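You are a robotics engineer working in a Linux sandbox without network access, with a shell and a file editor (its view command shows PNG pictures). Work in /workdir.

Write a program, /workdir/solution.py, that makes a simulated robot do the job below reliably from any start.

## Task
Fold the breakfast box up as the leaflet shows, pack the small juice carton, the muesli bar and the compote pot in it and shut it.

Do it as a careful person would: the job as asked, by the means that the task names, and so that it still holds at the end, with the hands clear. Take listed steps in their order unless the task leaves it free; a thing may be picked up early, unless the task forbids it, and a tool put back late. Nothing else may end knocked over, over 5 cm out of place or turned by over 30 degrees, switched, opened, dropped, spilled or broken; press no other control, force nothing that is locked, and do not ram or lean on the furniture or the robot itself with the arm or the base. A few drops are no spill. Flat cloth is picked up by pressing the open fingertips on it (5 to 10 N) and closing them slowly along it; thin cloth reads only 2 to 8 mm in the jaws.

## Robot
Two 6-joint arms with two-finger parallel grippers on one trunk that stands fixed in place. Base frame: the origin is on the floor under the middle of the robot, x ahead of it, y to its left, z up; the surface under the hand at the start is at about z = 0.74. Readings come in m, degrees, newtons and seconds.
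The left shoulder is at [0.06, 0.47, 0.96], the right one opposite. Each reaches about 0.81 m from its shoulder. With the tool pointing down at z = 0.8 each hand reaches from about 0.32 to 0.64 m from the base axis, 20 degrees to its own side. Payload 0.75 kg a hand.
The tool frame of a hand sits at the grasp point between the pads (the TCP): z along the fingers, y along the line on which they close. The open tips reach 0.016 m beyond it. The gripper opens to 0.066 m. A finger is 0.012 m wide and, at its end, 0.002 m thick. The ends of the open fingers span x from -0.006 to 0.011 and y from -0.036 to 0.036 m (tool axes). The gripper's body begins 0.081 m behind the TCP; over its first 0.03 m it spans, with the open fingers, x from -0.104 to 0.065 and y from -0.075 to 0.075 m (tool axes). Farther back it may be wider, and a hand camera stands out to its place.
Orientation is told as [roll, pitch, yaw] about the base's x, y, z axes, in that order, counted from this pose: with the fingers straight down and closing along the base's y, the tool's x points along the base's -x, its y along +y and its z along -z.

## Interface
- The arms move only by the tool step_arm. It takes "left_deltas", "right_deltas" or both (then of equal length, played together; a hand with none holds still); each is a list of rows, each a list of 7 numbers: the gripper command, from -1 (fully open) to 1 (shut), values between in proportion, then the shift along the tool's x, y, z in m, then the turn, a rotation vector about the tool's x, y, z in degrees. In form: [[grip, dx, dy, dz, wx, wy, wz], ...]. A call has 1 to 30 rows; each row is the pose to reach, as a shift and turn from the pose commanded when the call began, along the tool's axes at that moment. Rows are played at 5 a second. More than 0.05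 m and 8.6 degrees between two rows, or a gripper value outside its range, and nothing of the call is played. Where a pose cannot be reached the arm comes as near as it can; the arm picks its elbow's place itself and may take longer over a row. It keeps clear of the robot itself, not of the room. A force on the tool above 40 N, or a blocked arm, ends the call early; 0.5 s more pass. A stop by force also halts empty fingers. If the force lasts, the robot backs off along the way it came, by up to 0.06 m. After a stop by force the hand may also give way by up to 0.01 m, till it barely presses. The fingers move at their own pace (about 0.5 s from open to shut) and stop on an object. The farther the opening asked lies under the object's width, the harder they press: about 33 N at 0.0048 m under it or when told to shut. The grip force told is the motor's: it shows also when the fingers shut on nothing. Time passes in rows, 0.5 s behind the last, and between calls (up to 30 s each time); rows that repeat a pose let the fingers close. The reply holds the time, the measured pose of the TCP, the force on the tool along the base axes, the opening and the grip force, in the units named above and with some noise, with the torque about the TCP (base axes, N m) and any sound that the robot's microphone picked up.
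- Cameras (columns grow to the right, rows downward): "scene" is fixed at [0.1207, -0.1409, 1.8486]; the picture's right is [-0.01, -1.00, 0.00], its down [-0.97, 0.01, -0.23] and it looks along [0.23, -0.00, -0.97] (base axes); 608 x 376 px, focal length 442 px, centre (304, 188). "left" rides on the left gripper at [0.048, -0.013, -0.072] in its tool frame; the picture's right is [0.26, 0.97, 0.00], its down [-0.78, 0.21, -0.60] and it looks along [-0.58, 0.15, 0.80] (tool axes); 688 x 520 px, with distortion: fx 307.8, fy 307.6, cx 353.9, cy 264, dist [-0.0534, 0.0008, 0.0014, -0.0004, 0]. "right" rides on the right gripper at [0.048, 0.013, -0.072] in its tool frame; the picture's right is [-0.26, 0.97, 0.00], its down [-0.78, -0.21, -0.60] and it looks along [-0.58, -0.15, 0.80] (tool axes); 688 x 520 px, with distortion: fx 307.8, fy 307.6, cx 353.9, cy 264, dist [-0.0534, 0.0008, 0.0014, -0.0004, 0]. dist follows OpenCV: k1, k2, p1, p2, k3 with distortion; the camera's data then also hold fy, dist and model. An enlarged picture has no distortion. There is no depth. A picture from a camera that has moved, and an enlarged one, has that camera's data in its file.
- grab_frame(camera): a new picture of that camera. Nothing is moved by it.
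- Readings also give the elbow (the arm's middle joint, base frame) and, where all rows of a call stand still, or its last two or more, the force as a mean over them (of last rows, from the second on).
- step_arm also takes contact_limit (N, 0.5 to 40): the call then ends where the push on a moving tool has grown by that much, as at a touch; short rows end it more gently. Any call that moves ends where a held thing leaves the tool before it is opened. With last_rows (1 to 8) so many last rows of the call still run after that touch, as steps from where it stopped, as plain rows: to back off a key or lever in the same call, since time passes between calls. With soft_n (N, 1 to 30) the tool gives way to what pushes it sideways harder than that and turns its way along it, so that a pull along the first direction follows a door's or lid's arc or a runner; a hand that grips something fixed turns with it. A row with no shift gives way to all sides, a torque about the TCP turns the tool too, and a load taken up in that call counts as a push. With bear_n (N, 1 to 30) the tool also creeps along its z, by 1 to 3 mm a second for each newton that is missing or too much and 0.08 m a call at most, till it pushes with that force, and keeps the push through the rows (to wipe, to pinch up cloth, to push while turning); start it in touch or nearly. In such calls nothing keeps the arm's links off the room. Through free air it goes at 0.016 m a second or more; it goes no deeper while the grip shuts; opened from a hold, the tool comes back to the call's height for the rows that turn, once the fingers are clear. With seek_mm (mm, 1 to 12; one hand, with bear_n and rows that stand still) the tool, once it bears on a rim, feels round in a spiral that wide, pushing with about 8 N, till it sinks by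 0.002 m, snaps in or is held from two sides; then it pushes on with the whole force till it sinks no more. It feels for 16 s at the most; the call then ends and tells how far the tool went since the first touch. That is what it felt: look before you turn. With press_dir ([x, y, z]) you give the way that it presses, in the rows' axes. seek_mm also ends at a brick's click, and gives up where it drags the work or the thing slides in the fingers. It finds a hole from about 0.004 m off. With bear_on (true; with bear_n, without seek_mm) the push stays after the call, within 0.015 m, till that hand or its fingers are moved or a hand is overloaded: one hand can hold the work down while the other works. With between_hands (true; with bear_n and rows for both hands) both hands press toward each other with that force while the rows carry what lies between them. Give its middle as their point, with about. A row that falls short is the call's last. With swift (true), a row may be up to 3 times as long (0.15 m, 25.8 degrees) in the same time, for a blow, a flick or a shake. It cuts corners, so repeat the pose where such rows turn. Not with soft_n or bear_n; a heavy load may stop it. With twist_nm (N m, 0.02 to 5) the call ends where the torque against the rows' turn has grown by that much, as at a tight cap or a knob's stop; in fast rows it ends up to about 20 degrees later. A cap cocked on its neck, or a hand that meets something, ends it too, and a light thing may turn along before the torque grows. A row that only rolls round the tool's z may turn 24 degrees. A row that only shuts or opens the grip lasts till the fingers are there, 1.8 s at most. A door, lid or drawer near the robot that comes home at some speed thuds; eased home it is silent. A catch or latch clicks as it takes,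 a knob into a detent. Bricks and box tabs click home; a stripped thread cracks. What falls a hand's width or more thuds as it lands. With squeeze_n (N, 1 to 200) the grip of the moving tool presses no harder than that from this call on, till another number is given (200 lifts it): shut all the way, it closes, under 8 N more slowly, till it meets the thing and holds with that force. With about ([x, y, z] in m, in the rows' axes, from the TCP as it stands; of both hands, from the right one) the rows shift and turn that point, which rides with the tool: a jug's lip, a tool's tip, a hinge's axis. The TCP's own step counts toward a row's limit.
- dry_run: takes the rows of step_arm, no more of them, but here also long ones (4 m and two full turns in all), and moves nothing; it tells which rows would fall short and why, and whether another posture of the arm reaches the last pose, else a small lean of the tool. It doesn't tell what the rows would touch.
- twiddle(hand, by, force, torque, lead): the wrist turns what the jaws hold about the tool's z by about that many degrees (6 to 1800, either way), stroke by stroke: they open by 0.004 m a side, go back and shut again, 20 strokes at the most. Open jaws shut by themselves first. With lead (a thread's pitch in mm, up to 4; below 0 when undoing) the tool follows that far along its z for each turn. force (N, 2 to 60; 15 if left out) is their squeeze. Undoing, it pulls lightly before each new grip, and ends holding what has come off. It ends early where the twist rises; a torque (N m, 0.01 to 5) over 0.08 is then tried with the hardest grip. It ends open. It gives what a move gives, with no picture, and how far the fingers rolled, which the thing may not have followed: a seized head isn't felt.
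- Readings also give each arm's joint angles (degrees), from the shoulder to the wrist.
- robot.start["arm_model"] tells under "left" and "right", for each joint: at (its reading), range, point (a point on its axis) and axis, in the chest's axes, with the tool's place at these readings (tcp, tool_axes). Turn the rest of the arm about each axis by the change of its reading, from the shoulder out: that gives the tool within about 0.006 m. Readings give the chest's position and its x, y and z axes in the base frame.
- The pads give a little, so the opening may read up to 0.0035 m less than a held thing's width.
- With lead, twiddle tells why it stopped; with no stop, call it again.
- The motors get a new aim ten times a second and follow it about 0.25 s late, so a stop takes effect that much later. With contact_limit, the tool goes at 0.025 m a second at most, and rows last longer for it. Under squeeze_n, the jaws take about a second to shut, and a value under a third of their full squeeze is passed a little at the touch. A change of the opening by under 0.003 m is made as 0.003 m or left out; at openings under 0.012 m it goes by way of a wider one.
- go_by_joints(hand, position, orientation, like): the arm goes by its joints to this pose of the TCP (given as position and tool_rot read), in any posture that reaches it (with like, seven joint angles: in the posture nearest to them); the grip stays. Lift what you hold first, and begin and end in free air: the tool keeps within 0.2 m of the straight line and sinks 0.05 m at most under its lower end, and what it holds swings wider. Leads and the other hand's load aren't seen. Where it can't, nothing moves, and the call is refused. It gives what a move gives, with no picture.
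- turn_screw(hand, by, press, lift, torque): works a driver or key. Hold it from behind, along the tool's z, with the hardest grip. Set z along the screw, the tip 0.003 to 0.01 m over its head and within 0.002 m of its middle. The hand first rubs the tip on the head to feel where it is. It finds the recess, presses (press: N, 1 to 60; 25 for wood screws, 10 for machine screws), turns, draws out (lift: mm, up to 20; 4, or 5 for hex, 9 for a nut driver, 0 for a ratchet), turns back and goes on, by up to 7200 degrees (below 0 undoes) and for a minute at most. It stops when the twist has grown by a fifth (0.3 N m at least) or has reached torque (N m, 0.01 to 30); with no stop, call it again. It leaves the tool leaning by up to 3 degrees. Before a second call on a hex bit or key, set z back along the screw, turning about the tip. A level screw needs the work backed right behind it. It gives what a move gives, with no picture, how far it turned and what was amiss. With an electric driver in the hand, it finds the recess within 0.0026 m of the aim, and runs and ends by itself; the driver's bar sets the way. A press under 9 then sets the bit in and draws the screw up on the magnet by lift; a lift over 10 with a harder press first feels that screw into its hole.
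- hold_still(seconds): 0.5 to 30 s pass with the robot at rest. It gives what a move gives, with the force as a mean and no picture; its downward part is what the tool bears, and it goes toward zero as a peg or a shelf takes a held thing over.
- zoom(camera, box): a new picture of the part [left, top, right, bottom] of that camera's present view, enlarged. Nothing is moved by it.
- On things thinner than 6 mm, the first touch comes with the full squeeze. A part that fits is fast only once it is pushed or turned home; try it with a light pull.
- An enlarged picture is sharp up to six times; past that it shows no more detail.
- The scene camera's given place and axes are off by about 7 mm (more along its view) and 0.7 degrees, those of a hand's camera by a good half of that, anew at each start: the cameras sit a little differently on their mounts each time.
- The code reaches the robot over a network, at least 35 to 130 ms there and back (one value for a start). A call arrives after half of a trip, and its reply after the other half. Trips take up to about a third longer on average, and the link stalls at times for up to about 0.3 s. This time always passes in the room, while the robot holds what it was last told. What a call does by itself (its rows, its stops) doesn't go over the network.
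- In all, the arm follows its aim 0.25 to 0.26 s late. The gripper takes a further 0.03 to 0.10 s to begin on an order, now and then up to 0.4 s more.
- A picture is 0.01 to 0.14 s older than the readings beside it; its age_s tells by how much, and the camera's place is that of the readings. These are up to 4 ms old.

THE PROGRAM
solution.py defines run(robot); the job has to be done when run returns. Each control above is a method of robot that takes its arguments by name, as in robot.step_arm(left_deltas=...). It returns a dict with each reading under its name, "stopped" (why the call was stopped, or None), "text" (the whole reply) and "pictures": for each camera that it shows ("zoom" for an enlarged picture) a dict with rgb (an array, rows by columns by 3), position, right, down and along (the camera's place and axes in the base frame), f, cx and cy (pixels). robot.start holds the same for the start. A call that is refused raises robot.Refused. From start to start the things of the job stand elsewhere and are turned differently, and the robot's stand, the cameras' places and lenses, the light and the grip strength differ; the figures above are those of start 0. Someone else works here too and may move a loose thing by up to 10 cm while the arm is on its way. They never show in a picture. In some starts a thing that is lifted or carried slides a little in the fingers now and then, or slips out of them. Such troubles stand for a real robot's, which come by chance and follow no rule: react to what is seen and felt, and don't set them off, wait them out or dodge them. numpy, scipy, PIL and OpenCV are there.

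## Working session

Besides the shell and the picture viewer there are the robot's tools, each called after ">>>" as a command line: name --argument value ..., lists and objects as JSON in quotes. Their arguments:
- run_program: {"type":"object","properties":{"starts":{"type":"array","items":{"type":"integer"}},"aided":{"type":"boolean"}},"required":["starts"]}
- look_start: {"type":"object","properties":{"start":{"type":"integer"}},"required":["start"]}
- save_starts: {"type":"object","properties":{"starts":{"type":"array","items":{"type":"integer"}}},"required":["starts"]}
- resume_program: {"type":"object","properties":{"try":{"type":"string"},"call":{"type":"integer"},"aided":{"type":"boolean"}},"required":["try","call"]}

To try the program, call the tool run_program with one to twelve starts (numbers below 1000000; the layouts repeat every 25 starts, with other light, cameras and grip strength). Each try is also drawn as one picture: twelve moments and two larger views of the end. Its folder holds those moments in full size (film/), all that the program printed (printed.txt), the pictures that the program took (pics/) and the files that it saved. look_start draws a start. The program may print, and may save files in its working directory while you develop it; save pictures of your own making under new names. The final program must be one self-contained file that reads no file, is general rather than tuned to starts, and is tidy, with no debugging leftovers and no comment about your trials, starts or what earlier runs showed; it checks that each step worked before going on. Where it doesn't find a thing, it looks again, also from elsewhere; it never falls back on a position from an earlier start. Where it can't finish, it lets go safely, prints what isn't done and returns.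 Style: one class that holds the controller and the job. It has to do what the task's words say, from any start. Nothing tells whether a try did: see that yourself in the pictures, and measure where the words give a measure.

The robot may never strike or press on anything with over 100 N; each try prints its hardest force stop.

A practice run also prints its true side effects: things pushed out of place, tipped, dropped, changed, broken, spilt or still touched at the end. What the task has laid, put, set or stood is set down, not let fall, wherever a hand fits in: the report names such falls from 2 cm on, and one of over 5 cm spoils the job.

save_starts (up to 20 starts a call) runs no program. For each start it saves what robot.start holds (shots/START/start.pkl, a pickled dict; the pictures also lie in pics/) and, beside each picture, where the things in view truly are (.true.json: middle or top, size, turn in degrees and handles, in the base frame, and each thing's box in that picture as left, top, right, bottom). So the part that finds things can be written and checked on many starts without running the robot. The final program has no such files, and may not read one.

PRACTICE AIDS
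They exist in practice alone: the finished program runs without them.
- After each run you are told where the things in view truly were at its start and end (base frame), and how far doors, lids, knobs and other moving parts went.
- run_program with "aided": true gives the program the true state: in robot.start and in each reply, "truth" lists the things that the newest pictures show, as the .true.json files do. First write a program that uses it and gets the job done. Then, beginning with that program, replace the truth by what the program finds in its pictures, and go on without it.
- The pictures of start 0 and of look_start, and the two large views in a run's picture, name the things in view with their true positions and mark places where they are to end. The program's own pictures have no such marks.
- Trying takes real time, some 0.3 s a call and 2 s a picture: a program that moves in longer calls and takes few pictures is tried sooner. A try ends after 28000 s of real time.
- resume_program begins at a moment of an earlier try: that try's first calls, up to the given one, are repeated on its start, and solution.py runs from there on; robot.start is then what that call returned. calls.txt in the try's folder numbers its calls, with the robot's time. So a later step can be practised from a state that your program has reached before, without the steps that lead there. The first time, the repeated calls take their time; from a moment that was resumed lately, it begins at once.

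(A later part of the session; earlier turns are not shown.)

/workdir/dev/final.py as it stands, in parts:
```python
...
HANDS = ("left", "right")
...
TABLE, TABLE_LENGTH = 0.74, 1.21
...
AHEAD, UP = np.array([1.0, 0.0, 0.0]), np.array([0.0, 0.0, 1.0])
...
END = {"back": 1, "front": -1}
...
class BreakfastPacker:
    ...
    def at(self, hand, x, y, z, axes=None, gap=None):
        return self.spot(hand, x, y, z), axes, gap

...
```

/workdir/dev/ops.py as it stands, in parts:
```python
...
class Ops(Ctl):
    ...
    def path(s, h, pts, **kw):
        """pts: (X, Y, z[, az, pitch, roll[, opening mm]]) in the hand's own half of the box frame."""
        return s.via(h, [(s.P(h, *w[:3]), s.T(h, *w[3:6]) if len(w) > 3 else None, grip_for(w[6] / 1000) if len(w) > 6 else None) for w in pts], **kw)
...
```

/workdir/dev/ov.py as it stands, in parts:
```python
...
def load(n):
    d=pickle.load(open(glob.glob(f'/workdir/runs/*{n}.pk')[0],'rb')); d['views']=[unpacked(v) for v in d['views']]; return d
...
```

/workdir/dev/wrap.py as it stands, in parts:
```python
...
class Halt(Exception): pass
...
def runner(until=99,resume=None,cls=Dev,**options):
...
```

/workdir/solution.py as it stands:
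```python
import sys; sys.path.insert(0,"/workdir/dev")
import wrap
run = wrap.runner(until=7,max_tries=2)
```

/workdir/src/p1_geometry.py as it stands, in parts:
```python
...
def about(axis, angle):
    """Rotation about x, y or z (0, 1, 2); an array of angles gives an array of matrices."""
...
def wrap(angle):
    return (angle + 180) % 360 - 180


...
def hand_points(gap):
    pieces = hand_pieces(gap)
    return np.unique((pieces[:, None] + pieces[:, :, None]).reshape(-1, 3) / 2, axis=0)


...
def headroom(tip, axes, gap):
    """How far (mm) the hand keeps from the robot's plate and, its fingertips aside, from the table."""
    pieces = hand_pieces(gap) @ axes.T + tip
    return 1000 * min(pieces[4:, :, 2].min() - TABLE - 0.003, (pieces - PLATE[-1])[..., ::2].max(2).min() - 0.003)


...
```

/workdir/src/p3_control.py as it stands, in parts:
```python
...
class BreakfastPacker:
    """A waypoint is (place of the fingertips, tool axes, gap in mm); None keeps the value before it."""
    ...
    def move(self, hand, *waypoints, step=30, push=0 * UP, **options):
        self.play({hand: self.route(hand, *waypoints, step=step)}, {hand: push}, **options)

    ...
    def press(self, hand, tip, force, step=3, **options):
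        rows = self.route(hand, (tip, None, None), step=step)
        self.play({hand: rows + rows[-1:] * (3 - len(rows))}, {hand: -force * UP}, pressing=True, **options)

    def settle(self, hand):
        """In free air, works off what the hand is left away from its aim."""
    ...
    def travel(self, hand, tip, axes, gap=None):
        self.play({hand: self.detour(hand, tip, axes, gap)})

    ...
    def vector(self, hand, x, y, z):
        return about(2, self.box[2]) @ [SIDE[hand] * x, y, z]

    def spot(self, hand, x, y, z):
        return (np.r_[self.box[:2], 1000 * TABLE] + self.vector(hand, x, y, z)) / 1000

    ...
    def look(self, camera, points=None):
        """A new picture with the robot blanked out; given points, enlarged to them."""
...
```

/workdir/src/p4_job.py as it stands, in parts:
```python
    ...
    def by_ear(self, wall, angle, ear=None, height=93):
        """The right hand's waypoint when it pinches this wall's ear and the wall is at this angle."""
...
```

>>> run_program --starts '[409]' --aided true

```text
start 409: the program ran to its end; ended at 421 s after 258 calls; force stops 2, the hardest at 52 N; side effects: none; picture: runs/087_start409/film.png
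truly, at the start (base frame, m): breakfast box middle [0.387, -0.212, 0.741], turned -123.0 degrees; small juice carton middle [0.415, -0.454, 0.758], turned 42.0 degrees; breakfast box inside top [0.39, -0.214, 0.742], turned -123.0 degrees; muesli bar middle [0.445, 0.283, 0.749], turned 50.0 degrees; compote pot middle [0.567, -0.319, 0.759], turned -83.0 degrees; breakfast box left front ear middle [0.385, -0.057, 0.741], turned to -0.0 degrees (shut 90.0, open 0.0); breakfast box front wall middle [0.313, -0.164, 0.741], turned to 0.0 degrees (shut 90.0, open 0.0); breakfast box left outer wall middle [0.46, -0.099, 0.741], turned to -0.0 degrees (shut 90.0, open 0.0); breakfast box right back ear middle [0.388, -0.367, 0.741], turned to 0.0 degrees (shut 90.0, open 0.0); breakfast box right wall top middle [0.296, -0.351, 0.741], turned to 0.0 degrees (shut 90.0, open 0.0); breakfast box right inner wall middle [0.279, -0.377, 0.741], turned to 0.0 degrees (shut 90.0, open 0.0); breakfast box left wall top middle [0.477, -0.072, 0.741], turned to 0.0 degrees (shut 90.0, open 0.0); breakfast box right outer wall middle [0.313, -0.325, 0.741], turned to 0.0 degrees (shut 90.0, open 0.0); breakfast box left inner wall middle [0.494, -0.047, 0.741], turned to 0.0 degrees (shut 90.0, open 0.0); breakfast box right lid wing middle [0.469, -0.408, 0.741], turned to -0.0 degrees (shut 90.0, open 0.0); breakfast box right front ear middle [0.244, -0.273, 0.741], turned to -0.0 degrees (shut 90.0, open 0.0)
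truly, at the end (base frame, m): breakfast box middle [0.416, 0.022, 0.741], turned -93.0 degrees; small juice carton middle [0.331, -0.517, 0.756], turned 0.0 degrees; breakfast box inside top [0.42, 0.022, 0.742], turned -93.0 degrees; muesli bar middle [0.334, 0.459, 0.749], turned 1.0 degrees; compote pot middle [0.461, -0.515, 0.757], turned -99.0 degrees; breakfast box lid middle [0.487, 0.018, 0.856], turned to 1.0 degrees (shut 90.0, open 0.0); breakfast box tuck flap middle [0.495, 0.018, 0.939], turned to 0.0 degrees (shut 90.0, open 0.0); breakfast box left lid wing middle [0.493, 0.137, 0.858], turned to 0.0 degrees (shut 90.0, open 0.0); breakfast box back wall middle [0.478, 0.019, 0.77], turned to 83.2 degrees (shut 90.0, open 0.0); breakfast box right front ear middle [0.323, -0.102, 0.748], turned to 16.1 degrees (shut 90.0, open 0.0); breakfast box right inner wall middle [0.406, -0.175, 0.742], turned to 1.1 degrees (shut 90.0, open 0.0); breakfast box right wall top middle [0.407, -0.144, 0.741], turned to 0.8 degrees (shut 90.0, open 0.0); breakfast box front wall middle [0.329, 0.027, 0.741], turned to 0.1 degrees (shut 90.0, open 0.0); breakfast box left back ear middle [0.485, 0.148, 0.768], turned to -1.2 degrees (shut 90.0, open 0.0); breakfast box left outer wall middle [0.423, 0.157, 0.741], turned to 0.1 degrees (shut 90.0, open 0.0); breakfast box right outer wall middle [0.409, -0.113, 0.741], turned to 0.2 degrees (shut 90.0, open 0.0)
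truly, parts that move: breakfast box left front ear turns from 90 (shut) to 0 (open) degrees: -0 at the start, -0 to 0.3 on the way, 0.3 at the end; breakfast box front wall turns from 90 (shut) to 0 (open) degrees: 0 at the start, 0 to 0.8 on the way, 0.1 at the end; breakfast box left outer wall turns from 90 (shut) to 0 (open) degrees: -0 at the start, -0 to 0.5 on the way, 0.1 at the end; breakfast box right back ear turns from 90 (shut) to 0 (open) degrees: 0 at the start, -27 to 47.1 on the way, 3.2 at the end; breakfast box right wall top turns from 90 (shut) to 0 (open) degrees: 0 at the start, 0 to 7.7 on the way, 0.8 at the end; breakfast box right inner wall turns from 90 (shut) to 0 (open) degrees: 0 at the start, 0 to 1.3 on the way, 1.1 at the end; breakfast box left wall top turns from 90 (shut) to 0 (open) degrees: 0 at the start, -0.1 to 0.4 on the way, 0.4 at the end; breakfast box right outer wall turns from 90 (shut) to 0 (open) degrees: 0 at the start, 0 to 1.7 on the way, 0.2 at the end
```

```bash
cd /workdir && cp dev/final.py solution.py; grep -n "offset\|^c " runs/087_start409/log.txt | tail -3; sed -n '/^#5/,$p' runs/087_start409/log.txt | cut -c1-190 | grep -v "stand_by\|^D" | awk '/^#5/{a=1} {print}' | grep -n "#\|take_ear\|pin\|STOP\|^O\|^X\|^!\|pry_ear\|fold_wall:1[0-9]" | cut -d: -f2-; grep -n "WALL_STROKE" -A2 src/p3_control.py | head -5
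```

```text
31:c 14 ('right', 161, 0.96) [ 385.1 -211.9 -123.3]
33:c 15 ('right', 255, 0.98) [ 384.6 -212.2 -123.3]
46:offset [-2.2 -0.9 -0.1]
#5 fold_wall back try 0 call 160 t 225
. 162 pry_ear:5 R(128,81,33)e(-1,-1,1)F(8,-8,3)w66/0
. 163 pry_ear:6 R(128,82,9)e(-2,0,1)F(-1,0,4)w66/0
. 165 pry_ear:8 R(129,81,4)e(-1,-1,1)F(6,-7,23)w66/0
. 166 pry_ear:9grip R(130,82,4)e(1,0,1)F(6,-6,25)w58/21
. 167 pry_ear:13 R(126,82,22)e(2,0,-1)F(13,-8,20)w51/6 Rbe41
. 168 pry_ear:14 R(125,85,26)e(2,3,3)F(-9,7,5)w65/0 x324 y-2 Rbe16
. 169 pry_ear:15 R(130,86,59)e(1,1,-2)F(-19,15,-5)w66/0
O 15 (322,-3,-91) Rbe16 share 0.49 u1.4 err (2,1,0)
. 174 take_ear:10 R(160,89,39)e(0,-1,0)F(4,-8,4)w24/0
. 175 take_ear:11 R(160,88,14)e(0,-2,0)F(3,-7,5)w24/0
. 176 pin:2 L(-1,2,46)e(-1,-3,1)F(-7,-6,4)w0.0/20
. 177 pin:3 L(0,6,14)e(0,1,2)F(-4,-3,5)w0.0/20
. 179 pin:5 L(-2,4,4)e(-2,-1,-1)F(-12,-10,26)w0.0/21
. 180 take_ear:16 R(119,95,28)e(2,2,-1)F(6,-8,4)w25/0 Rbe39
. 181 take_ear:17grip R(121,97,25)e(5,4,-4)F(5,-4,1)w1.8/15 x326 back4 Rbe47
. 182 fold_wall:14 R(134,62,38)e(2,4,2)F(-3,8,-5)w2.0/15 back74 lid-3 Rbe16
. 183 fold_wall:16grip R(134,62,38)e(2,4,2)F(-2,7,-5)w2.0/14
. 184 fold_wall:19 L(-4,1,10)e(-2,-3,-4)F(9,6,-8)w0.0/20 back77
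O 16 (382,-1,-87) back145 Lbe-9 Rbe-21 share 0.44 u0.3 err (9,3,-3) BAD x+9 yaw-3
O 17 (413,8,-94) back85 Rbe3 share 0.47 u0.7 err (1,2,0) ?back
#6 fold_wall front try 0 call 207 t 310
. 209 pry_ear:5 R(128,-82,33)e(-1,0,0)F(7,-5,3)w66/0
. 210 pry_ear:6 R(129,-82,9)e(0,0,1)F(-3,2,5)w66/0
. 211 pry_ear:8 R(131,-84,4)e(1,-2,1)F(6,-4,24)w65/0 front-0
. 212 pry_ear:9grip R(131,-83,4)e(2,-1,2)F(9,-5,24)w58/22
. 213 pry_ear:13 R(127,-83,22)e(2,0,-1)F(17,-7,18)w52/10 Rfe42
. 214 pry_ear:14 R(125,-80,26)e(0,2,3)F(-10,6,-1)w65/0 y17 Rfe16
. 215 pry_ear:15 R(129,-82,60)e(0,-2,-2)F(-18,9,-6)w66/0
O 18 (413,16,-93) back84 Rfe15 Rbe3 share 0.48 u0.9 err (2,2,0) ?Rfe
. 220 take_ear:10 R(162,-91,37)e(2,-1,-2)F(-1,2,3)w24/0 tuck-1
. 221 take_ear:11 R(161,-90,14)e(1,0,0)F(6,-4,9)w24/0
. 223 pin:2 L(1,-3,44)e(1,2,0)F(1,2,4)w0.0/20
. 224 pin:3 L(-1,-6,8)e(-1,-1,-1)F(-6,-8,4)w0.0/20
. 225 pin:5 L(-2,-6,1)e(-2,-1,-2)F(-1,0,22)w0.0/20
! 226 stopped in row 4 (right hand): the force on the tool passed its limit at 40 N (the readings are from after the stop); the commanded pose is now the measured one
. 226 take_ear:16STOP L(-2,-6,2)e(0,0,0)F(-5,-6,3)w0.0/20 R(155,-86,14)e(0,0,0)F(-3,4,0)w24/0
X RuntimeError stopped in row 4 (right hand): the force on the tool passed its limit at 40 N (the readings are from ['fold_wall:1428', 'take_ear:1411', 'move:866']
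#6 fold_wall front try 1 call 236 t 374
O 19 (413,18,-93) back83 Rfe15 Rbe3 share 0.49 u1.0 err (1,2,0) ?front ?Rfe
. 242 take_ear:10 R(160,-92,38)e(0,-2,-1)F(-2,3,3)w24/0 back83
. 243 take_ear:11 R(160,-91,14)e(0,-1,0)F(7,-4,11)w24/0
. 245 pin:2 L(0,-5,44)e(0,0,1)F(-2,-1,3)w0.0/21
. 246 pin:3 L(1,-5,9)e(1,0,0)F(-4,-4,4)w0.0/20
. 247 pin:5 L(-1,-6,1)e(-1,-1,-2)F(0,2,22)w0.0/21
! 248 stopped in row 4 (right hand): the force on the tool passed its limit at 52 N (the readings are from after the stop); the commanded pose is now the measured one
. 248 take_ear:16STOP L(-1,-6,2)e(0,0,0)F(-6,-6,4)w0.0/21 R(154,-86,14)e(0,0,0)F(-2,3,0)w24/0
X RuntimeError stopped in row 4 (right hand): the force on the tool passed its limit at 52 N (the readings are from ['fold_wall:1428', 'take_ear:1411', 'move:866']
25:WALL_STROKE = np.array([(0, 42, 8), (15, 40, 16), (30, 35, 25), (45, 28, 33), (60, 22, 40), (80, 14, 43), (110, -3, 43),
26-                        (148, -24, 43), (156, -33, 43)])
27-
```

```bash
cd /workdir && for f in runs/082*/log.txt runs/080*/log.txt; do echo -n "$(echo $f | cut -c15-17) "; sed -n '/^#6/,/^#7/p' $f | grep "take_ear:11\|take_ear:16\|^O" | head -3 | sed 's/share.*//; s/^. [0-9]* take_ear//; s/^O [0-9]* //; s/) back.*/)/' | tr '\n' ' '; echo; done; cd dev; cat > t409.py <<'EOF'
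from wrap import *
d=pickle.load(open('/workdir/runs/087_start409/6.ck','rb'))
s=BreakfastPacker.__new__(BreakfastPacker); s.__dict__.update(d); s.box[:3]=412,17,-93
print({h:s.errors[h].round(2) for h in HANDS})
tip, axes, _ = s.by_ear('front', 0); end=-1
way = np.array([*(s.spot("right", x, end * 90, 5) for x in (168, 148)), tip - 0.014 * axes[:, 2], tip])+s.vector("right", -0.008, 0, 0.009)
for p in way:
    P=hand_points(24)@axes.T+p; k=P[:,2].argmin()
    print(((p-s.spot('right',0,0,0))@about(2,s.box[2])*1000).round(),round(headroom(p,axes,24),1),((P[k,2]-TABLE)*1000).round(1),(hand_points(24)[k]*1000).round(), 'body',((P[hand_points(24)[:,2]<-0.04,2].min()-TABLE)*1000).round(1))
servo,film=pickle.load(open('/workdir/runs/087_start409/film.pk','rb'))
for r in servo[-32:]:
    if r[0]=='right': print(r[1],r[2].round(1),(r[5]-r[2]).round(1),r[4].round(1))
EOF
python t409.py
```

```text
204 (410,17,-92) :11 R(160,-91,12)e(0,-1,-2)F(1,-3,6)w24/0 :16 R(118,-94,28)e(2,-1,-1)F(5,-3,5)w24/0 Rfe42 
205 (410,5,-90) :11 R(161,-91,14)e(1,-1,0)F(3,-4,7)w24/0 :16 R(120,-93,28)e(3,0,-1)F(6,-5,6)w24/0 Rfe40 
206 (398,14,-90) :11 R(161,-92,12)e(1,-2,-2)F(4,-4,6)w24/0 :16 R(118,-93,29)e(1,0,0)F(7,-4,5)w24/1 Rfe42 
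210 (406,14,-91) :11 R(161,-90,14)e(1,0,0)F(4,-5,6)w24/0 :16 R(119,-93,28)e(2,0,-1)F(5,-4,6)w24/0 Rfe41 
211 (407,18,-90) :11 R(160,-90,12)e(0,0,-2)F(4,-4,6)w24/0 :16 R(118,-90,29)e(1,3,0)F(7,-3,5)w24/0 Rfe45 
212 (399,14,-88) :11 R(160,-91,13)e(0,-1,-1)F(3,-5,6)w24/0 :16 R(119,-93,26)e(2,0,-2)F(6,-4,5)w24/0 Rfe40 
213 (408,15,-92) :11 R(161,-90,14)e(1,0,0)F(4,-5,6)w24/0 :16 R(118,-92,27)e(2,1,-2)F(7,-5,4)w24/0 Rfe40 
215 (403,14,-91) :11 R(161,-90,13)e(1,0,-1)F(4,-4,7)w24/0 :16 R(119,-92,27)e(2,1,-2)F(6,-4,5)w24/1 Rfe42 
217 (404,16,-92) :11 R(161,-91,12)e(1,-1,-2)F(4,-4,6)w24/0 :16 R(118,-93,28)e(2,0,-1)F(6,-4,5)w24/0 Rfe42 
220 (406,12,-91) :11 R(161,-90,12)e(1,0,-2)F(4,-5,6)w24/0 :16 R(119,-93,29)e(2,0,0)F(7,-5,5)w24/0 Rfe40 
221 (405,14,-93) :11 R(160,-90,13)e(0,0,-1)F(2,-4,6)w24/0 :16 R(118,-91,27)e(1,2,-2)F(5,-3,5)w24/0 Rfe38 
222 (410,10,-90) :11 R(160,-90,13)e(0,0,-1)F(4,-4,6)w24/0 :16 R(120,-91,26)e(3,2,-3)F(5,-3,6)w24/1 Rfe38 
104 (404,12,-90) :11 R(159,-90,13)e(-1,0,-1)F(3,-3,5)w24/0 :16 R(118,-93,27)e(1,0,-1)F(5,-4,5)w24/0 Rfe41 
106 (403,11,-91) :11 R(160,-92,13)e(0,-2,-1)F(4,-4,6)w24/0 :16 R(119,-92,27)e(2,1,-2)F(7,-4,5)w24/0 Rfe38 
110 (404,18,-89) :11 R(161,-91,14)e(1,-1,0)F(3,-5,6)w24/0 :16 R(117,-93,27)e(0,0,-2)F(6,-5,4)w24/1 Rfe41 
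113 (405,12,-91) :11 R(160,-90,12)e(0,0,-2)F(4,-5,7)w24/0 :16 R(119,-92,26)e(3,1,-3)F(7,-4,6)w24/0 Rfe38 
115 (409,14,-92) :11 R(160,-90,14)e(0,0,0)F(3,-4,7)w24/0 :16 R(119,-93,27)e(3,0,-2)F(6,-4,5)w24/0 Rfe40 
116 (406,11,-90) :11 R(161,-90,13)e(1,0,-1)F(3,-4,6)w24/0 :16 R(118,-92,26)e(2,1,-3)F(6,-3,5)w24/0 Rfe41 
117 (407,17,-92) :11 R(160,-91,13)e(0,-1,-1)F(3,-5,6)w23/0 :16 R(118,-92,27)e(2,1,-2)F(7,-5,5)w24/1 Rfe42 
118 (405,13,-90) :11 R(160,-90,13)e(0,0,-1)F(3,-3,6)w24/0 :16 R(119,-92,27)e(2,1,-2)F(6,-4,5)w24/0 Rfe38 
121 (407,13,-92) :11 R(161,-89,14)e(1,1,0)F(3,-3,6)w24/0 :16 R(119,-91,27)e(2,2,-2)F(5,-2,5)w24/1 Rfe39 
123 (411,19,-91) :11 R(161,-91,13)e(1,-1,-1)F(4,-6,7)w24/0 :16 R(119,-93,27)e(2,0,-2)F(6,-6,5)w24/0 Rfe40 
125 (377,7,-86) :11 R(161,-92,12)e(1,-2,-2)F(3,-6,7)w24/0 :16 R(118,-92,29)e(1,1,0)F(6,-6,6)w24/0 Rfe42 
130 (407,9,-91) :11 R(161,-90,14)e(1,0,0)F(4,-3,6)w24/0 :16 R(119,-92,27)e(2,1,-2)F(7,-5,5)w24/1 Rfe40 
{'left': array([ 1.1 ,  0.2 ,  0.14, -2.91, -0.65,  2.36, -1.81, -1.1 ,  7.23, -0.18,  0.17, -0.02]), 'right': array([ 0.8 , -0.13,  0.15, -2.81,  0.38, -0.66,  0.41, -1.  , -3.76, -0.  ,  0.21, -0.  ])}
[160. -90.  14.] 12.2 3.8 [  6. -13.   0.] body 17.6
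[140. -90.  14.] 12.2 3.8 [  6. -13.   0.] body 17.6
[127. -95.  38.] 36.4 28.0 [  6. -13.   0.] body 41.8
[117. -93.  29.] 27.1 18.7 [  6. -13.   0.] body 32.5
stand_by [  5.9  22.4 119.   77.6  62.6  44.7] [-0.1  0.   0.2 -0.2 -0.   0. ] [0. 0. 0. 0. 0. 0.]
travel [52.  32.1 98.3  4.3 47.5 56.8] [-0.1 -0.  -0.   0.6 -0.1 -0.4] [0. 0. 0. 0. 0. 0.]
move [52.  35.3 98.5  4.4 44.2 56.6] [ 0.  -0.4  0.5  0.2 -0.5  0. ] [0. 0. 0. 0. 0. 0.]
press [52.  35.9 98.5  4.4 43.5 56.6] [ 0.  -0.5  0.6  0.2 -0.2 -0.3] [0. 0. 0. 0. 0. 0.]
pry_ear [ 60.1  60.7  53.1 -12.5 100.7  67.6] [-0.2  0.2 -0.   0.2  0.3 -0.1] [0. 0. 0. 0. 0. 0.]
move [ 60.1  60.7  53.1 -12.5 100.7  67.6] [-0.3 -0.3  0.  -0.1  0.1 -0.6] [0. 0. 0. 0. 0. 0.]
move [ 59.7  56.   54.9 -12.9 103.4  66.4] [ 0.2  0.   0.3  0.  -0.3  0.1] [0. 0. 0. 0. 0. 0.]
stand_by [  5.9  22.4 119.   77.6  62.6  44.7] [-0.2 -0.3 -0.3 -0.3 -0.2 -0. ] [0. 0. 0. 0. 0. 0.]
travel [ 37.7  25.5 135.2 129.4  34.4 -75.7] [-0.2  0.2  0.1 -0.3  0.2  0.1] [0. 0. 0. 0. 0. 0.]
move [ 37.7  30.9 134.2 134.1  37.2 -81.6] [-0.1 -0.1  0.1 -0.5 -0.3  0.7] [0. 0. 0. 0. 0. 0.]
move [ 38.3  31.  133.  134.5  35.7 -79.9] [-0.   0.   0.  -0.3  0.1  0.5] [0. 0. 0. 0. 0. 0.]
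move [ 32.2  16.4 142.4 121.1  34.3 -70.6] [-0.1 -0.3 -0.1  0.4  0.5 -0.4] [0. 0. 0. 0. 0. 0.]
move [ 32.2  10.2 141.7 111.4  31.5 -59. ] [-0.1 -0.6  0.1  0.5  0.1 -0.1] [0. 0. 0. 0. 0. 0.]
stand_by [  7.1  22.6 118.6  78.4  61.9  45.1] [ 0.1  0.2 -0.1 -0.5  0.1  0.1] [0. 0. 0. 0. 0. 0.]
travel [ 38.   25.6 135.  129.6  34.3 -75.6] [ 0.   0.1  0.1 -0.4 -0.   0.5] [0. 0. 0. 0. 0. 0.]
move [ 38.   30.9 134.  134.3  37.  -81.5] [-0.1  0.   0.1 -0.5  0.2  0.4] [0. 0. 0. 0. 0. 0.]
move [ 38.8  31.1 132.8 135.2  35.7 -79.8] [ 0.  -0.   0.   0.1 -0.1 -0. ] [0. 0. 0. 0. 0. 0.]
move [ 32.7  16.6 142.2 121.9  34.3 -70.7] [ 0.  -1.2 -0.3 -0.7 -0.6  1. ] [0. 0. 0. 0. 0. 0.]
move [ 32.5   9.9 141.3 110.9  31.3 -57.8] [-0.2 -1.  -0.2 -0.8 -0.   0.8] [0. 0. 0. 0. 0. 0.]
```

```bash
cd /workdir; for r in 086_start405 081_start209 086_start411; do echo $r; grep go_by runs/$r/calls.txt | tr '\n' ';'; echo; ls runs/$r/pics | grep png | sed 's/.png//; s/_left/L/; s/_right/R/; s/_zoom/z/; s/_scene/S/' | grep z | tr '\n' ' '; echo; done; grep "^#" runs/082_start205/log.txt | cut -c1-50 | tr '\n' ';'
cat > solution.py <<'EOF'
import sys; sys.path.insert(0,"/workdir/dev")
import wrap
from wrap import *
class P(Dev):
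    def take_ear(s,wall):
        end=END[wall]; tip,axes,_=s.by_ear(wall,0)
        for x,y in ((165,92),(175,120)):
            p=s.spot('right',x,end*y,18)
            s.travel('right',p+0.025*UP,axes,24); s.move('right',(p,None,None),step=12); s.settle('right')
            for z in (16,14,12,10): s.move('right',s.at('right',x,end*y,z))
            s.look('right'); s.look('left')
            s.press('right',s.spot('right',x,end*y,10),6)
            s.move('right',s.at('right',x,end*y,40))
        raise Halt()
run = wrap.runner(until=7,max_tries=1,resume='087_start409/6',cls=P)
EOF
```

```text
086_start405
2 4.5 s go_by_joints;3 5.2 s go_by_joints;164 217.1 s go_by_joints;169 222.6 s go_by_joints;
008z 061z 072z 156z 172z 198z 201z 221z 237z 250z 277z 292z 302z 310z 319z 329z 354z 362z 371z 380z 388z 412z 420z 429z 449z 458z 479z 495z 525z 554z 582z 586z 596z 604z 622z 
081_start209
2 6.5 s go_by_joints;3 7.3 s go_by_joints;236 360.0 s go_by_joints;241 365.2 s go_by_joints;
008z 062z 073z 150z 170z 173z 188z 205z 224z 240z 253z 281z 303z 318z 327z 336z 345z 354z 383z 390z 399z 408z 416z 441z 448z 457z 477z 499z 517z 549z 579z 608z 612z 623z 632z 649z 
086_start411
2 4.6 s go_by_joints;3 5.4 s go_by_joints;
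008z 062z 072z 073z 083z 133z 149z 163z 183z 198z 212z 234z 249z 259z 268z 276z 286z 310z 317z 326z 335z 343z 370z 377z 387z 407z 427z 444z 475z 504z 533z 537z 548z 556z 574z 
#0 calibrate  try 0 call 0 t 0;#1 find_table  try 0 call 58 t 95;#2 look_around  try 0 call 65 t 100;#3 clear_goods  try 0 call 92 t 142;#4 align_blank  try 0 call 164 t 244;#5 fold_wall back try 0 call 185 t 274;#6 fold_wall front try 0 call 232 t 356;#7 fold_ear left back try 0 call 279 t 461;#8 fold_ear left front try 0 call 312 t 510;#9 erect_back left try 0 call 328 t 534;#10 fold_side left try 0 call 345 t 558;#10 fold_side left try 1 call 385 t 620;#11 fold_ear right back try 0 call 397 t 632;#12 fold_ear right front try 0 call 414 t 659;#13 erect_back right try 0 call 422 t 673;#14 fold_side right try 0 call 422 t 673;#15 bend_flaps  try 0 call 451 t 722;#16 place_box  try 0 call 514 t 833;#17 pack bar try 0 call 514 t 833;#18 pack juice try 0 call 542 t 882;#19 pack pot try 0 call 573 t 929;#20 square_wings  try 0 call 601 t 970;#21 shut  try 0 call 615 t 1006;
```

>>> resume_program --try "087_start409" --call 207 --aided true

```text
start 409: the program crashed; ended at 313 s after 0 calls; force stops 0; side effects: none; picture: runs/088_start409/film.png
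truly, at the start (base frame, m): breakfast box middle [0.387, -0.212, 0.741], turned -123.0 degrees; small juice carton middle [0.415, -0.454, 0.758], turned 42.0 degrees; breakfast box inside top [0.39, -0.214, 0.742], turned -123.0 degrees; muesli bar middle [0.445, 0.283, 0.749], turned 50.0 degrees; compote pot middle [0.567, -0.319, 0.759], turned -83.0 degrees; breakfast box left front ear middle [0.385, -0.057, 0.741], turned to -0.0 degrees (shut 90.0, open 0.0); breakfast box front wall middle [0.313, -0.164, 0.741], turned to 0.0 degrees (shut 90.0, open 0.0); breakfast box left outer wall middle [0.46, -0.099, 0.741], turned to -0.0 degrees (shut 90.0, open 0.0); breakfast box right back ear middle [0.388, -0.367, 0.741], turned to 0.0 degrees (shut 90.0, open 0.0); breakfast box right wall top middle [0.296, -0.351, 0.741], turned to 0.0 degrees (shut 90.0, open 0.0); breakfast box right inner wall middle [0.279, -0.377, 0.741], turned to 0.0 degrees (shut 90.0, open 0.0); breakfast box left wall top middle [0.477, -0.072, 0.741], turned to 0.0 degrees (shut 90.0, open 0.0); breakfast box right outer wall middle [0.313, -0.325, 0.741], turned to 0.0 degrees (shut 90.0, open 0.0); breakfast box left inner wall middle [0.494, -0.047, 0.741], turned to 0.0 degrees (shut 90.0, open 0.0); breakfast box right lid wing middle [0.469, -0.408, 0.741], turned to -0.0 degrees (shut 90.0, open 0.0); breakfast box right front ear middle [0.244, -0.273, 0.741], turned to -0.0 degrees (shut 90.0, open 0.0)
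truly, at the end (base frame, m): breakfast box middle [0.415, 0.009, 0.741], turned -94.0 degrees; small juice carton middle [0.331, -0.517, 0.756], turned 0.0 degrees; breakfast box inside top [0.419, 0.008, 0.742], turned -94.0 degrees; muesli bar middle [0.334, 0.459, 0.749], turned 1.0 degrees; compote pot middle [0.461, -0.515, 0.757], turned -99.0 degrees; breakfast box right inner wall middle [0.401, -0.188, 0.743], turned to 1.1 degrees (shut 90.0, open 0.0); breakfast box left inner wall middle [0.429, 0.205, 0.742], turned to 0.3 degrees (shut 90.0, open 0.0); breakfast box right lid wing middle [0.474, -0.115, 0.858], turned to 0.2 degrees (shut 90.0, open 0.0); breakfast box left wall top middle [0.426, 0.175, 0.741], turned to 0.4 degrees (shut 90.0, open 0.0); breakfast box right wall top middle [0.403, -0.157, 0.741], turned to 0.8 degrees (shut 90.0, open 0.0); breakfast box left lid wing middle [0.491, 0.123, 0.858], turned to 0.0 degrees (shut 90.0, open 0.0); breakfast box right back ear middle [0.465, -0.124, 0.768], turned to 3.3 degrees (shut 90.0, open 0.0); breakfast box left outer wall middle [0.424, 0.143, 0.741], turned to 0.3 degrees (shut 90.0, open 0.0); breakfast box right outer wall middle [0.405, -0.126, 0.741], turned to 0.4 degrees (shut 90.0, open 0.0); breakfast box left front ear middle [0.338, 0.144, 0.741], turned to 0.3 degrees (shut 90.0, open 0.0); breakfast box left back ear middle [0.485, 0.133, 0.768], turned to -1.2 degrees (shut 90.0, open 0.0)
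truly, parts that move: breakfast box left front ear turns from 90 (shut) to 0 (open) degrees: -0 at the start, -0 to 0.3 on the way, 0.3 at the end; breakfast box front wall turns from 90 (shut) to 0 (open) degrees: 0 at the start, 0 to 0.1 on the way, 0.1 at the end; breakfast box left outer wall turns from 90 (shut) to 0 (open) degrees: -0 at the start, -0 to 0.5 on the way, 0.3 at the end; breakfast box right back ear turns from 90 (shut) to 0 (open) degrees: 0 at the start, -27 to 47.1 on the way, 3.3 at the end; breakfast box right wall top turns from 90 (shut) to 0 (open) degrees: 0 at the start, 0 to 7.7 on the way, 0.8 at the end; breakfast box right inner wall turns from 90 (shut) to 0 (open) degrees: 0 at the start, 0 to 1.3 on the way, 1.1 at the end; breakfast box left wall top turns from 90 (shut) to 0 (open) degrees: 0 at the start, -0.1 to 0.4 on the way, 0.4 at the end; breakfast box right outer wall turns from 90 (shut) to 0 (open) degrees: 0 at the start, 0 to 1.7 on the way, 0.4 at the end
Traceback (most recent call last):
  File "solution.py", line 15, in <module>
    run = wrap.runner(until=7,max_tries=1,resume='087_start409/6',cls=P)
          ^^^^^^^^^^^
AttributeError: 'function' object has no attribute 'runner'
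```

```bash
cd /workdir && cp dev/final.py solution.py; tail -22 runs/088_start409/log.txt | cut -c1-150
```

```text
tail: cannot open 'runs/088_start409/log.txt' for reading: No such file or directory
```

```bash
cd /workdir && cat > solution.py <<'EOF'
import sys; sys.path.insert(0,"/workdir/dev")
from wrap import *
class P(Dev):
    def take_ear(s,wall):
        end=END[wall]; tip,axes,_=s.by_ear(wall,0)
        for x,y in ((165,92),(175,120)):
            p=s.spot('right',x,end*y,18)
            s.travel('right',p+0.025*UP,axes,24); s.move('right',(p,None,None),step=12); s.settle('right')
            for z in (16,14,12,10): s.move('right',s.at('right',x,end*y,z))
            s.look('right'); s.look('left')
            s.press('right',s.spot('right',x,end*y,10),6)
            s.move('right',s.at('right',x,end*y,40))
        raise Halt()
run = runner(until=7,max_tries=1,resume='087_start409/6',cls=P)
EOF
```

```text
(no output)
```

>>> resume_program --try "087_start409" --call 207 --aided true

```text
start 409: the program ran to its end; ended at 362 s after 32 calls; force stops 0; side effects: none; picture: runs/089_start409/film.png
truly, at the start (base frame, m): breakfast box middle [0.387, -0.212, 0.741], turned -123.0 degrees; small juice carton middle [0.415, -0.454, 0.758], turned 42.0 degrees; breakfast box inside top [0.39, -0.214, 0.742], turned -123.0 degrees; muesli bar middle [0.445, 0.283, 0.749], turned 50.0 degrees; compote pot middle [0.567, -0.319, 0.759], turned -83.0 degrees; breakfast box left front ear middle [0.385, -0.057, 0.741], turned to -0.0 degrees (shut 90.0, open 0.0); breakfast box front wall middle [0.313, -0.164, 0.741], turned to 0.0 degrees (shut 90.0, open 0.0); breakfast box left outer wall middle [0.46, -0.099, 0.741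], turned to -0.0 degrees (shut 90.0, open 0.0); breakfast box right back ear middle [0.388, -0.367, 0.741], turned to 0.0 degrees (shut 90.0, open 0.0); breakfast box right wall top middle [0.296, -0.351, 0.741], turned to 0.0 degrees (shut 90.0, open 0.0); breakfast box right inner wall middle [0.279, -0.377, 0.741], turned to 0.0 degrees (shut 90.0, open 0.0); breakfast box left wall top middle [0.477, -0.072, 0.741], turned to 0.0 degrees (shut 90.0, open 0.0); breakfast box right outer wall middle [0.313, -0.325, 0.741], turned to 0.0 degrees (shut 90.0, open 0.0); breakfast box left inner wall middle [0.494, -0.047, 0.741], turned to 0.0 degrees (shut 90.0, open 0.0); breakfast box right lid wing middle [0.469, -0.408, 0.741], turned to -0.0 degrees (shut 90.0, open 0.0); breakfast box right front ear middle [0.244, -0.273, 0.741], turned to -0.0 degrees (shut 90.0, open 0.0)
truly, at the end (base frame, m): breakfast box middle [0.414, 0.02, 0.741], turned -92.0 degrees; small juice carton middle [0.331, -0.517, 0.756], turned 0.0 degrees; breakfast box inside top [0.418, 0.02, 0.742], turned -92.0 degrees; muesli bar middle [0.334, 0.459, 0.749], turned 1.0 degrees; compote pot middle [0.461, -0.515, 0.757], turned -99.0 degrees; breakfast box right front ear middle [0.323, -0.105, 0.748], turned to 16.1 degrees (shut 90.0, open 0.0); breakfast box right inner wall middle [0.406, -0.177, 0.742], turned to 1.1 degrees (shut 90.0, open 0.0); breakfast box right wall top middle [0.407, -0.146, 0.741], turned to 0.8 degrees (shut 90.0, open 0.0); breakfast box right outer wall middle [0.409, -0.115, 0.741], turned to 0.3 degrees (shut 90.0, open 0.0); breakfast box left inner wall middle [0.423, 0.217, 0.741], turned to 0.3 degrees (shut 90.0, open 0.0); breakfast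 box left lid wing middle [0.49, 0.136, 0.858], turned to 0.0 degrees (shut 90.0, open 0.0); breakfast box left wall top middle [0.422, 0.186, 0.741], turned to 0.4 degrees (shut 90.0, open 0.0); breakfast box left back ear middle [0.482, 0.146, 0.768], turned to -1.2 degrees (shut 90.0, open 0.0); breakfast box left outer wall middle [0.42, 0.155, 0.741], turned to 0.1 degrees (shut 90.0, open 0.0); breakfast box right back ear middle [0.469, -0.112, 0.768], turned to 3.3 degrees (shut 90.0, open 0.0); breakfast box front wall middle [0.327, 0.023, 0.741], turned to -0.0 degrees (shut 90.0, open 0.0)
truly, parts that move: breakfast box left front ear turns from 90 (shut) to 0 (open) degrees: -0 at the start, -0 to 0.3 on the way, 0.3 at the end; breakfast box front wall turns from 90 (shut) to 0 (open) degrees: 0 at the start, 0 to 0.8 on the way, -0 at the end; breakfast box left outer wall turns from 90 (shut) to 0 (open) degrees: -0 at the start, -0 to 0.3 on the way, 0.1 at the end; breakfast box right back ear turns from 90 (shut) to 0 (open) degrees: 0 at the start, 0 to 3.3 on the way, 3.3 at the end; breakfast box right wall top turns from 90 (shut) to 0 (open) degrees: 0 at the start, 0 to 0.8 on the way, 0.8 at the end; breakfast box right inner wall turns from 90 (shut) to 0 (open) degrees: 0 at the start, 0 to 1.1 on the way, 1.1 at the end; breakfast box left wall top turns from 90 (shut) to 0 (open) degrees: 0 at the start, 0 to 0.4 on the way, 0.4 at the end; breakfast box right outer wall turns from 90 (shut) to 0 (open) degrees: 0 at the start, 0 to 0.4 on the way, 0.3 at the end
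```

```bash
cd /workdir && tail -22 runs/089_start409/log.txt | cut -c1-150;  printf 'import sys; sys.path.insert(0,"/workdir/dev")\nimport wrap\nrun = wrap.runner(until=7,max_tries=2)\n' > solution.py
```

```text
. 214 pry_ear:14 R(123,-80,27)e(0,2,4)F(8,-4,2)w65/0 y20 Rfe16
. 215 pry_ear:15 R(127,-81,61)e(0,-1,-1)F(-19,9,-6)w66/0
. 216 stand_by:4 R(251,21,136)e(1,3,1)F(0,0,4)w66/0
O 18 (412,19,-92) back83 Rfe16 Rbe3 share 0.49 u0.9 err (2,1,-1) ?Rfe
. 220 fold_wall:13 R(165,-92,43)e(0,0,0)F(-1,2,3)w24/0 tuck-1
. 221 fold_wall:13 R(166,-93,17)e(1,-1,-1)F(3,-4,7)w24/0
. 222 fold_wall:13 R(166,-93,15)e(1,-1,-1)F(3,-5,6)w24/0
. 223 fold_wall:13 R(166,-93,14)e(1,-1,0)F(4,-5,8)w24/0
. 224 fold_wall:13 R(166,-93,13)e(1,-1,1)F(9,-9,15)w24/0
. 225 fold_wall:13 R(166,-93,14)e(1,-1,4)F(13,-8,17)w24/0
. 228 fold_wall:13 R(166,-92,13)e(1,0,3)F(13,-9,27)w22/0
. 229 fold_wall:13 R(164,-92,39)e(-1,0,-1)F(-4,5,-9)w24/0
. 230 fold_wall:13 R(174,-119,44)e(-1,1,1)F(-4,6,-8)w24/0
. 231 fold_wall:13 R(176,-120,17)e(1,0,-1)F(3,-5,7)w24/0
. 232 fold_wall:13 R(175,-120,15)e(0,0,-1)F(4,-3,7)w24/0
. 233 fold_wall:13 R(176,-120,14)e(1,0,0)F(4,-4,9)w24/0
. 234 fold_wall:13 R(176,-120,14)e(1,0,2)F(9,-7,16)w24/0
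. 235 fold_wall:13 R(176,-120,14)e(1,0,4)F(13,-8,21)w23/0
. 238 fold_wall:13 R(176,-120,13)e(1,0,3)F(12,-8,26)w22/0
. 239 fold_wall:13 R(176,-119,40)e(1,1,0)F(-3,6,-10)w24/0
X Halt  ['fold_wall:1428']
END 7 fold_wall front (414,20,-92) back83 Rfe16 Rbe3 t 362 real 75
```

>>> run_program --starts '[405,209]' --aided true

```text
start 405: the program ran to its end; ended at 381 s after 246 calls; force stops 0; side effects: none; picture: runs/090_start405/film.png
truly, at the start (base frame, m): breakfast box middle [0.3, 0.032, 0.741], turned -90.0 degrees; small juice carton middle [0.351, -0.252, 0.756], turned -28.0 degrees; breakfast box inside top [0.304, 0.032, 0.742], turned -90.0 degrees; muesli bar middle [0.462, 0.355, 0.749], turned -30.0 degrees; compote pot middle [0.572, -0.231, 0.757], turned -72.0 degrees; breakfast box left outer wall middle [0.3, 0.167, 0.741], turned to 0.0 degrees (shut 90.0, open 0.0); breakfast box left back ear middle [0.386, 0.161, 0.741], turned to 0.0 degrees (shut 90.0, open 0.0); breakfast box left wall top middle [0.3, 0.198, 0.741], turned to 0.0 degrees (shut 90.0, open 0.0); breakfast box right wall top middle [0.3, -0.134, 0.741], turned to 0.0 degrees (shut 90.0, open 0.0); breakfast box right inner wall middle [0.3, -0.165, 0.741], turned to 0.0 degrees (shut 90.0, open 0.0); breakfast box right outer wall middle [0.3, -0.103, 0.741], turned to 0.0 degrees (shut 90.0, open 0.0); breakfast box left inner wall middle [0.3, 0.229, 0.741], turned to 0.0 degrees (shut 90.0, open 0.0); breakfast box back wall middle [0.388, 0.032, 0.741], turned to -0.0 degrees (shut 90.0, open 0.0); breakfast box right back ear middle [0.386, -0.097, 0.741], turned to 0.0 degrees (shut 90.0, open 0.0); breakfast box left front ear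 middle [0.214, 0.161, 0.741], turned to -0.0 degrees (shut 90.0, open 0.0); breakfast box right front ear middle [0.214, -0.097, 0.741], turned to -0.0 degrees (shut 90.0, open 0.0)
truly, at the end (base frame, m): breakfast box middle [0.38, 0.003, 0.741], turned -89.0 degrees; small juice carton middle [0.334, -0.461, 0.756], turned -1.0 degrees; breakfast box inside top [0.384, 0.003, 0.742], turned -89.0 degrees; muesli bar middle [0.344, 0.464, 0.749], turned 0.0 degrees; compote pot middle [0.462, -0.465, 0.757], turned -98.0 degrees; breakfast box right inner wall middle [0.382, -0.194, 0.743], turned to 1.2 degrees (shut 90.0, open 0.0); breakfast box left inner wall middle [0.377, 0.2, 0.741], turned to 0.1 degrees (shut 90.0, open 0.0); breakfast box left lid wing middle [0.453, 0.123, 0.857], turned to 0.0 degrees (shut 90.0, open 0.0); breakfast box right lid wing middle [0.456, -0.115, 0.857], turned to 0.2 degrees (shut 90.0, open 0.0); breakfast box right wall top middle [0.382, -0.163, 0.742], turned to 1.1 degrees (shut 90.0, open 0.0); breakfast box left wall top middle [0.377, 0.169, 0.741], turned to 0.1 degrees (shut 90.0, open 0.0); breakfast box left back ear middle [0.443, 0.133, 0.768], turned to -5.4 degrees (shut 90.0, open 0.0); breakfast box right back ear middle [0.442, -0.126, 0.768], turned to 3.2 degrees (shut 90.0, open 0.0); breakfast box right front ear middle [0.323, -0.127, 0.768], turned to 2.7 degrees (shut 90.0, open 0.0); breakfast box right outer wall middle [0.381, -0.132, 0.741], turned to 0.6 degrees (shut 90.0, open 0.0); breakfast box left outer wall middle [0.378, 0.138, 0.741], turned to 0.1 degrees (shut 90.0, open 0.0)
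truly, parts that move: breakfast box left outer wall turns from 90 (shut) to 0 (open) degrees: 0 at the start, 0 to 1.2 on the way, 0.1 at the end; breakfast box left back ear turns from 90 (shut) to 0 (open) degrees: 0 at the start, -17.9 to 0 on the way, -5.4 at the end; breakfast box left wall top turns from 90 (shut) to 0 (open) degrees: 0 at the start, 0 to 0.2 on the way, 0.1 at the end; breakfast box right wall top turns from 90 (shut) to 0 (open) degrees: 0 at the start, 0 to 4.7 on the way, 1.1 at the end; breakfast box right inner wall turns from 90 (shut) to 0 (open) degrees: 0 at the start, 0 to 1.2 on the way, 1.2 at the end; breakfast box right outer wall turns from 90 (shut) to 0 (open) degrees: 0 at the start, 0 to 1.6 on the way, 0.6 at the end; breakfast box left inner wall turns from 90 (shut) to 0 (open) degrees: 0 at the start, 0 to 0.1 on the way, 0.1 at the end; breakfast box back wall turns from 90 (shut) to 0 (open) degrees: -0 at the start, -0 to 148.4 on the way, 83.1 at the end

start 209: the program ran to its end; ended at 411 s after 249 calls; force stops 0; side effects: none; picture: runs/090_start209/film.png
truly, at the start (base frame, m): breakfast box middle [0.387, -0.212, 0.741], turned -123.0 degrees; small juice carton middle [0.415, -0.454, 0.758], turned 42.0 degrees; breakfast box inside top [0.39, -0.214, 0.742], turned -123.0 degrees; muesli bar middle [0.445, 0.283, 0.749], turned 50.0 degrees; compote pot middle [0.567, -0.319, 0.759], turned -83.0 degrees; breakfast box left front ear middle [0.385, -0.057, 0.741], turned to -0.0 degrees (shut 90.0, open 0.0); breakfast box right back ear middle [0.388, -0.367, 0.741], turned to 0.0 degrees (shut 90.0, open 0.0); breakfast box right outer wall middle [0.313, -0.325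, 0.741], turned to 0.0 degrees (shut 90.0, open 0.0); breakfast box right wall top middle [0.296, -0.351, 0.741], turned to 0.0 degrees (shut 90.0, open 0.0); breakfast box right inner wall middle [0.279, -0.377, 0.741], turned to 0.0 degrees (shut 90.0, open 0.0); breakfast box right lid wing middle [0.469, -0.408, 0.741], turned to -0.0 degrees (shut 90.0, open 0.0); breakfast box left outer wall middle [0.46, -0.099, 0.741], turned to -0.0 degrees (shut 90.0, open 0.0); breakfast box left wall top middle [0.477, -0.072, 0.741], turned to 0.0 degrees (shut 90.0, open 0.0); breakfast box left inner wall middle [0.494, -0.047, 0.741], turned to 0.0 degrees (shut 90.0, open 0.0); breakfast box back wall middle [0.46, -0.26, 0.741], turned to -0.0 degrees (shut 90.0, open 0.0); breakfast box front wall middle [0.313, -0.164, 0.741], turned to 0.0 degrees (shut 90.0, open 0.0)
truly, at the end (base frame, m): breakfast box middle [0.375, 0.013, 0.741], turned -86.0 degrees; small juice carton middle [0.334, -0.519, 0.756], turned 2.0 degrees; breakfast box inside top [0.379, 0.013, 0.742], turned -86.0 degrees; muesli bar middle [0.329, 0.46, 0.749], turned 1.0 degrees; compote pot middle [0.458, -0.516, 0.757], turned -99.0 degrees; breakfast box left lid wing middle [0.439, 0.137, 0.857], turned to 0.0 degrees (shut 90.0, open 0.0); breakfast box left inner wall middle [0.361, 0.209, 0.741], turned to 0.2 degrees (shut 90.0, open 0.0); breakfast box right inner wall middle [0.388, -0.184, 0.743], turned to 0.3 degrees (shut 90.0, open 0.0); breakfast box left wall top middle [0.363, 0.179, 0.741], turned to 0.1 degrees (shut 90.0, open 0.0); breakfast box left back ear middle [0.431, 0.146, 0.768], turned to -6.5 degrees (shut 90.0, open 0.0); breakfast box right lid wing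 middle [0.455, -0.101, 0.857], turned to 0.2 degrees (shut 90.0, open 0.0); breakfast box right wall top middle [0.386, -0.153, 0.742], turned to 1.0 degrees (shut 90.0, open 0.0); breakfast box left outer wall middle [0.365, 0.147, 0.741], turned to 0.1 degrees (shut 90.0, open 0.0); breakfast box left front ear middle [0.304, 0.137, 0.768], turned to -4.5 degrees (shut 90.0, open 0.0); breakfast box right front ear middle [0.325, -0.12, 0.768], turned to 2.7 degrees (shut 90.0, open 0.0); breakfast box right back ear middle [0.444, -0.112, 0.768], turned to 3.4 degrees (shut 90.0, open 0.0)
truly, parts that move: breakfast box left front ear turns from 90 (shut) to 0 (open) degrees: -0 at the start, -16.6 to 0.5 on the way, -4.5 at the end; breakfast box right back ear turns from 90 (shut) to 0 (open) degrees: 0 at the start, -29 to 45.7 on the way, 3.4 at the end; breakfast box right outer wall turns from 90 (shut) to 0 (open) degrees: 0 at the start, 0 to 1.8 on the way, 0.5 at the end; breakfast box right wall top turns from 90 (shut) to 0 (open) degrees: 0 at the start, 0 to 5 on the way, 1 at the end; breakfast box right inner wall turns from 90 (shut) to 0 (open) degrees: 0 at the start, 0 to 0.3 on the way, 0.3 at the end; breakfast box right lid wing turns from 90 (shut) to 0 (open) degrees: -0 at the start, -0 to 0.2 on the way, 0.2 at the end; breakfast box left outer wall turns from 90 (shut) to 0 (open) degrees: -0 at the start, -0 to 1.2 on the way, 0.1 at the end; breakfast box left wall top turns from 90 (shut) to 0 (open) degrees: 0 at the start, 0 to 0.1 on the way, 0.1 at the end
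```

```bash
cd /workdir && cp dev/final.py solution.py; for s in 405 209; do echo == $s; grep -B6 -A2 "STOP" runs/090_start$s/log.txt | cut -c1-200; grep "take_ear:11\|take_ear:16\|^#\|offset" runs/090_start$s/log.txt | cut -c1-100; done
```

```text
== 405
#0 calibrate  try 0 call 0 t 0
#1 find_table  try 0 call 50 t 76
#2 look_around  try 0 call 57 t 80
#3 clear_goods  try 0 call 60 t 85
offset [-4.2 -0.9  0.3]
#4 align_blank  try 0 call 132 t 168
#5 fold_wall back try 0 call 148 t 190
. 162 take_ear:11 R(161,88,13)e(1,-2,-1)F(4,-7,6)w24/0
. 169 take_ear:16 R(119,95,29)e(3,2,0)F(5,-8,5)w24/0 Rbe41
#6 fold_wall front try 0 call 196 t 274
. 210 take_ear:11 R(160,-92,13)e(0,-2,-1)F(2,-5,6)w24/0
. 218 take_ear:16 R(119,-92,26)e(3,1,-2)F(6,-5,5)w24/0 Rfe39
#7 <lambda>  try 0 call 246 t 377
== 209
#0 calibrate  try 0 call 0 t 0
#1 find_table  try 0 call 50 t 83
#2 look_around  try 0 call 57 t 88
#3 clear_goods  try 0 call 60 t 93
offset [-2.4 -1.  -0.2]
#4 align_blank  try 0 call 120 t 169
#4 align_blank  try 1 call 139 t 197
#5 fold_wall back try 0 call 155 t 218
. 170 take_ear:11 R(160,89,13)e(0,-1,-1)F(5,-8,5)w24/0
. 174 take_ear:16 R(119,93,28)e(2,0,-1)F(5,-8,5)w24/1 Rbe39
#6 fold_wall front try 0 call 201 t 302
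. 215 take_ear:11 R(162,-89,14)e(2,1,0)F(5,-4,8)w24/0
. 221 take_ear:16 R(116,-94,27)e(-1,-1,-2)F(7,-4,5)w24/1 Rfe41
#7 <lambda>  try 0 call 249 t 407
```

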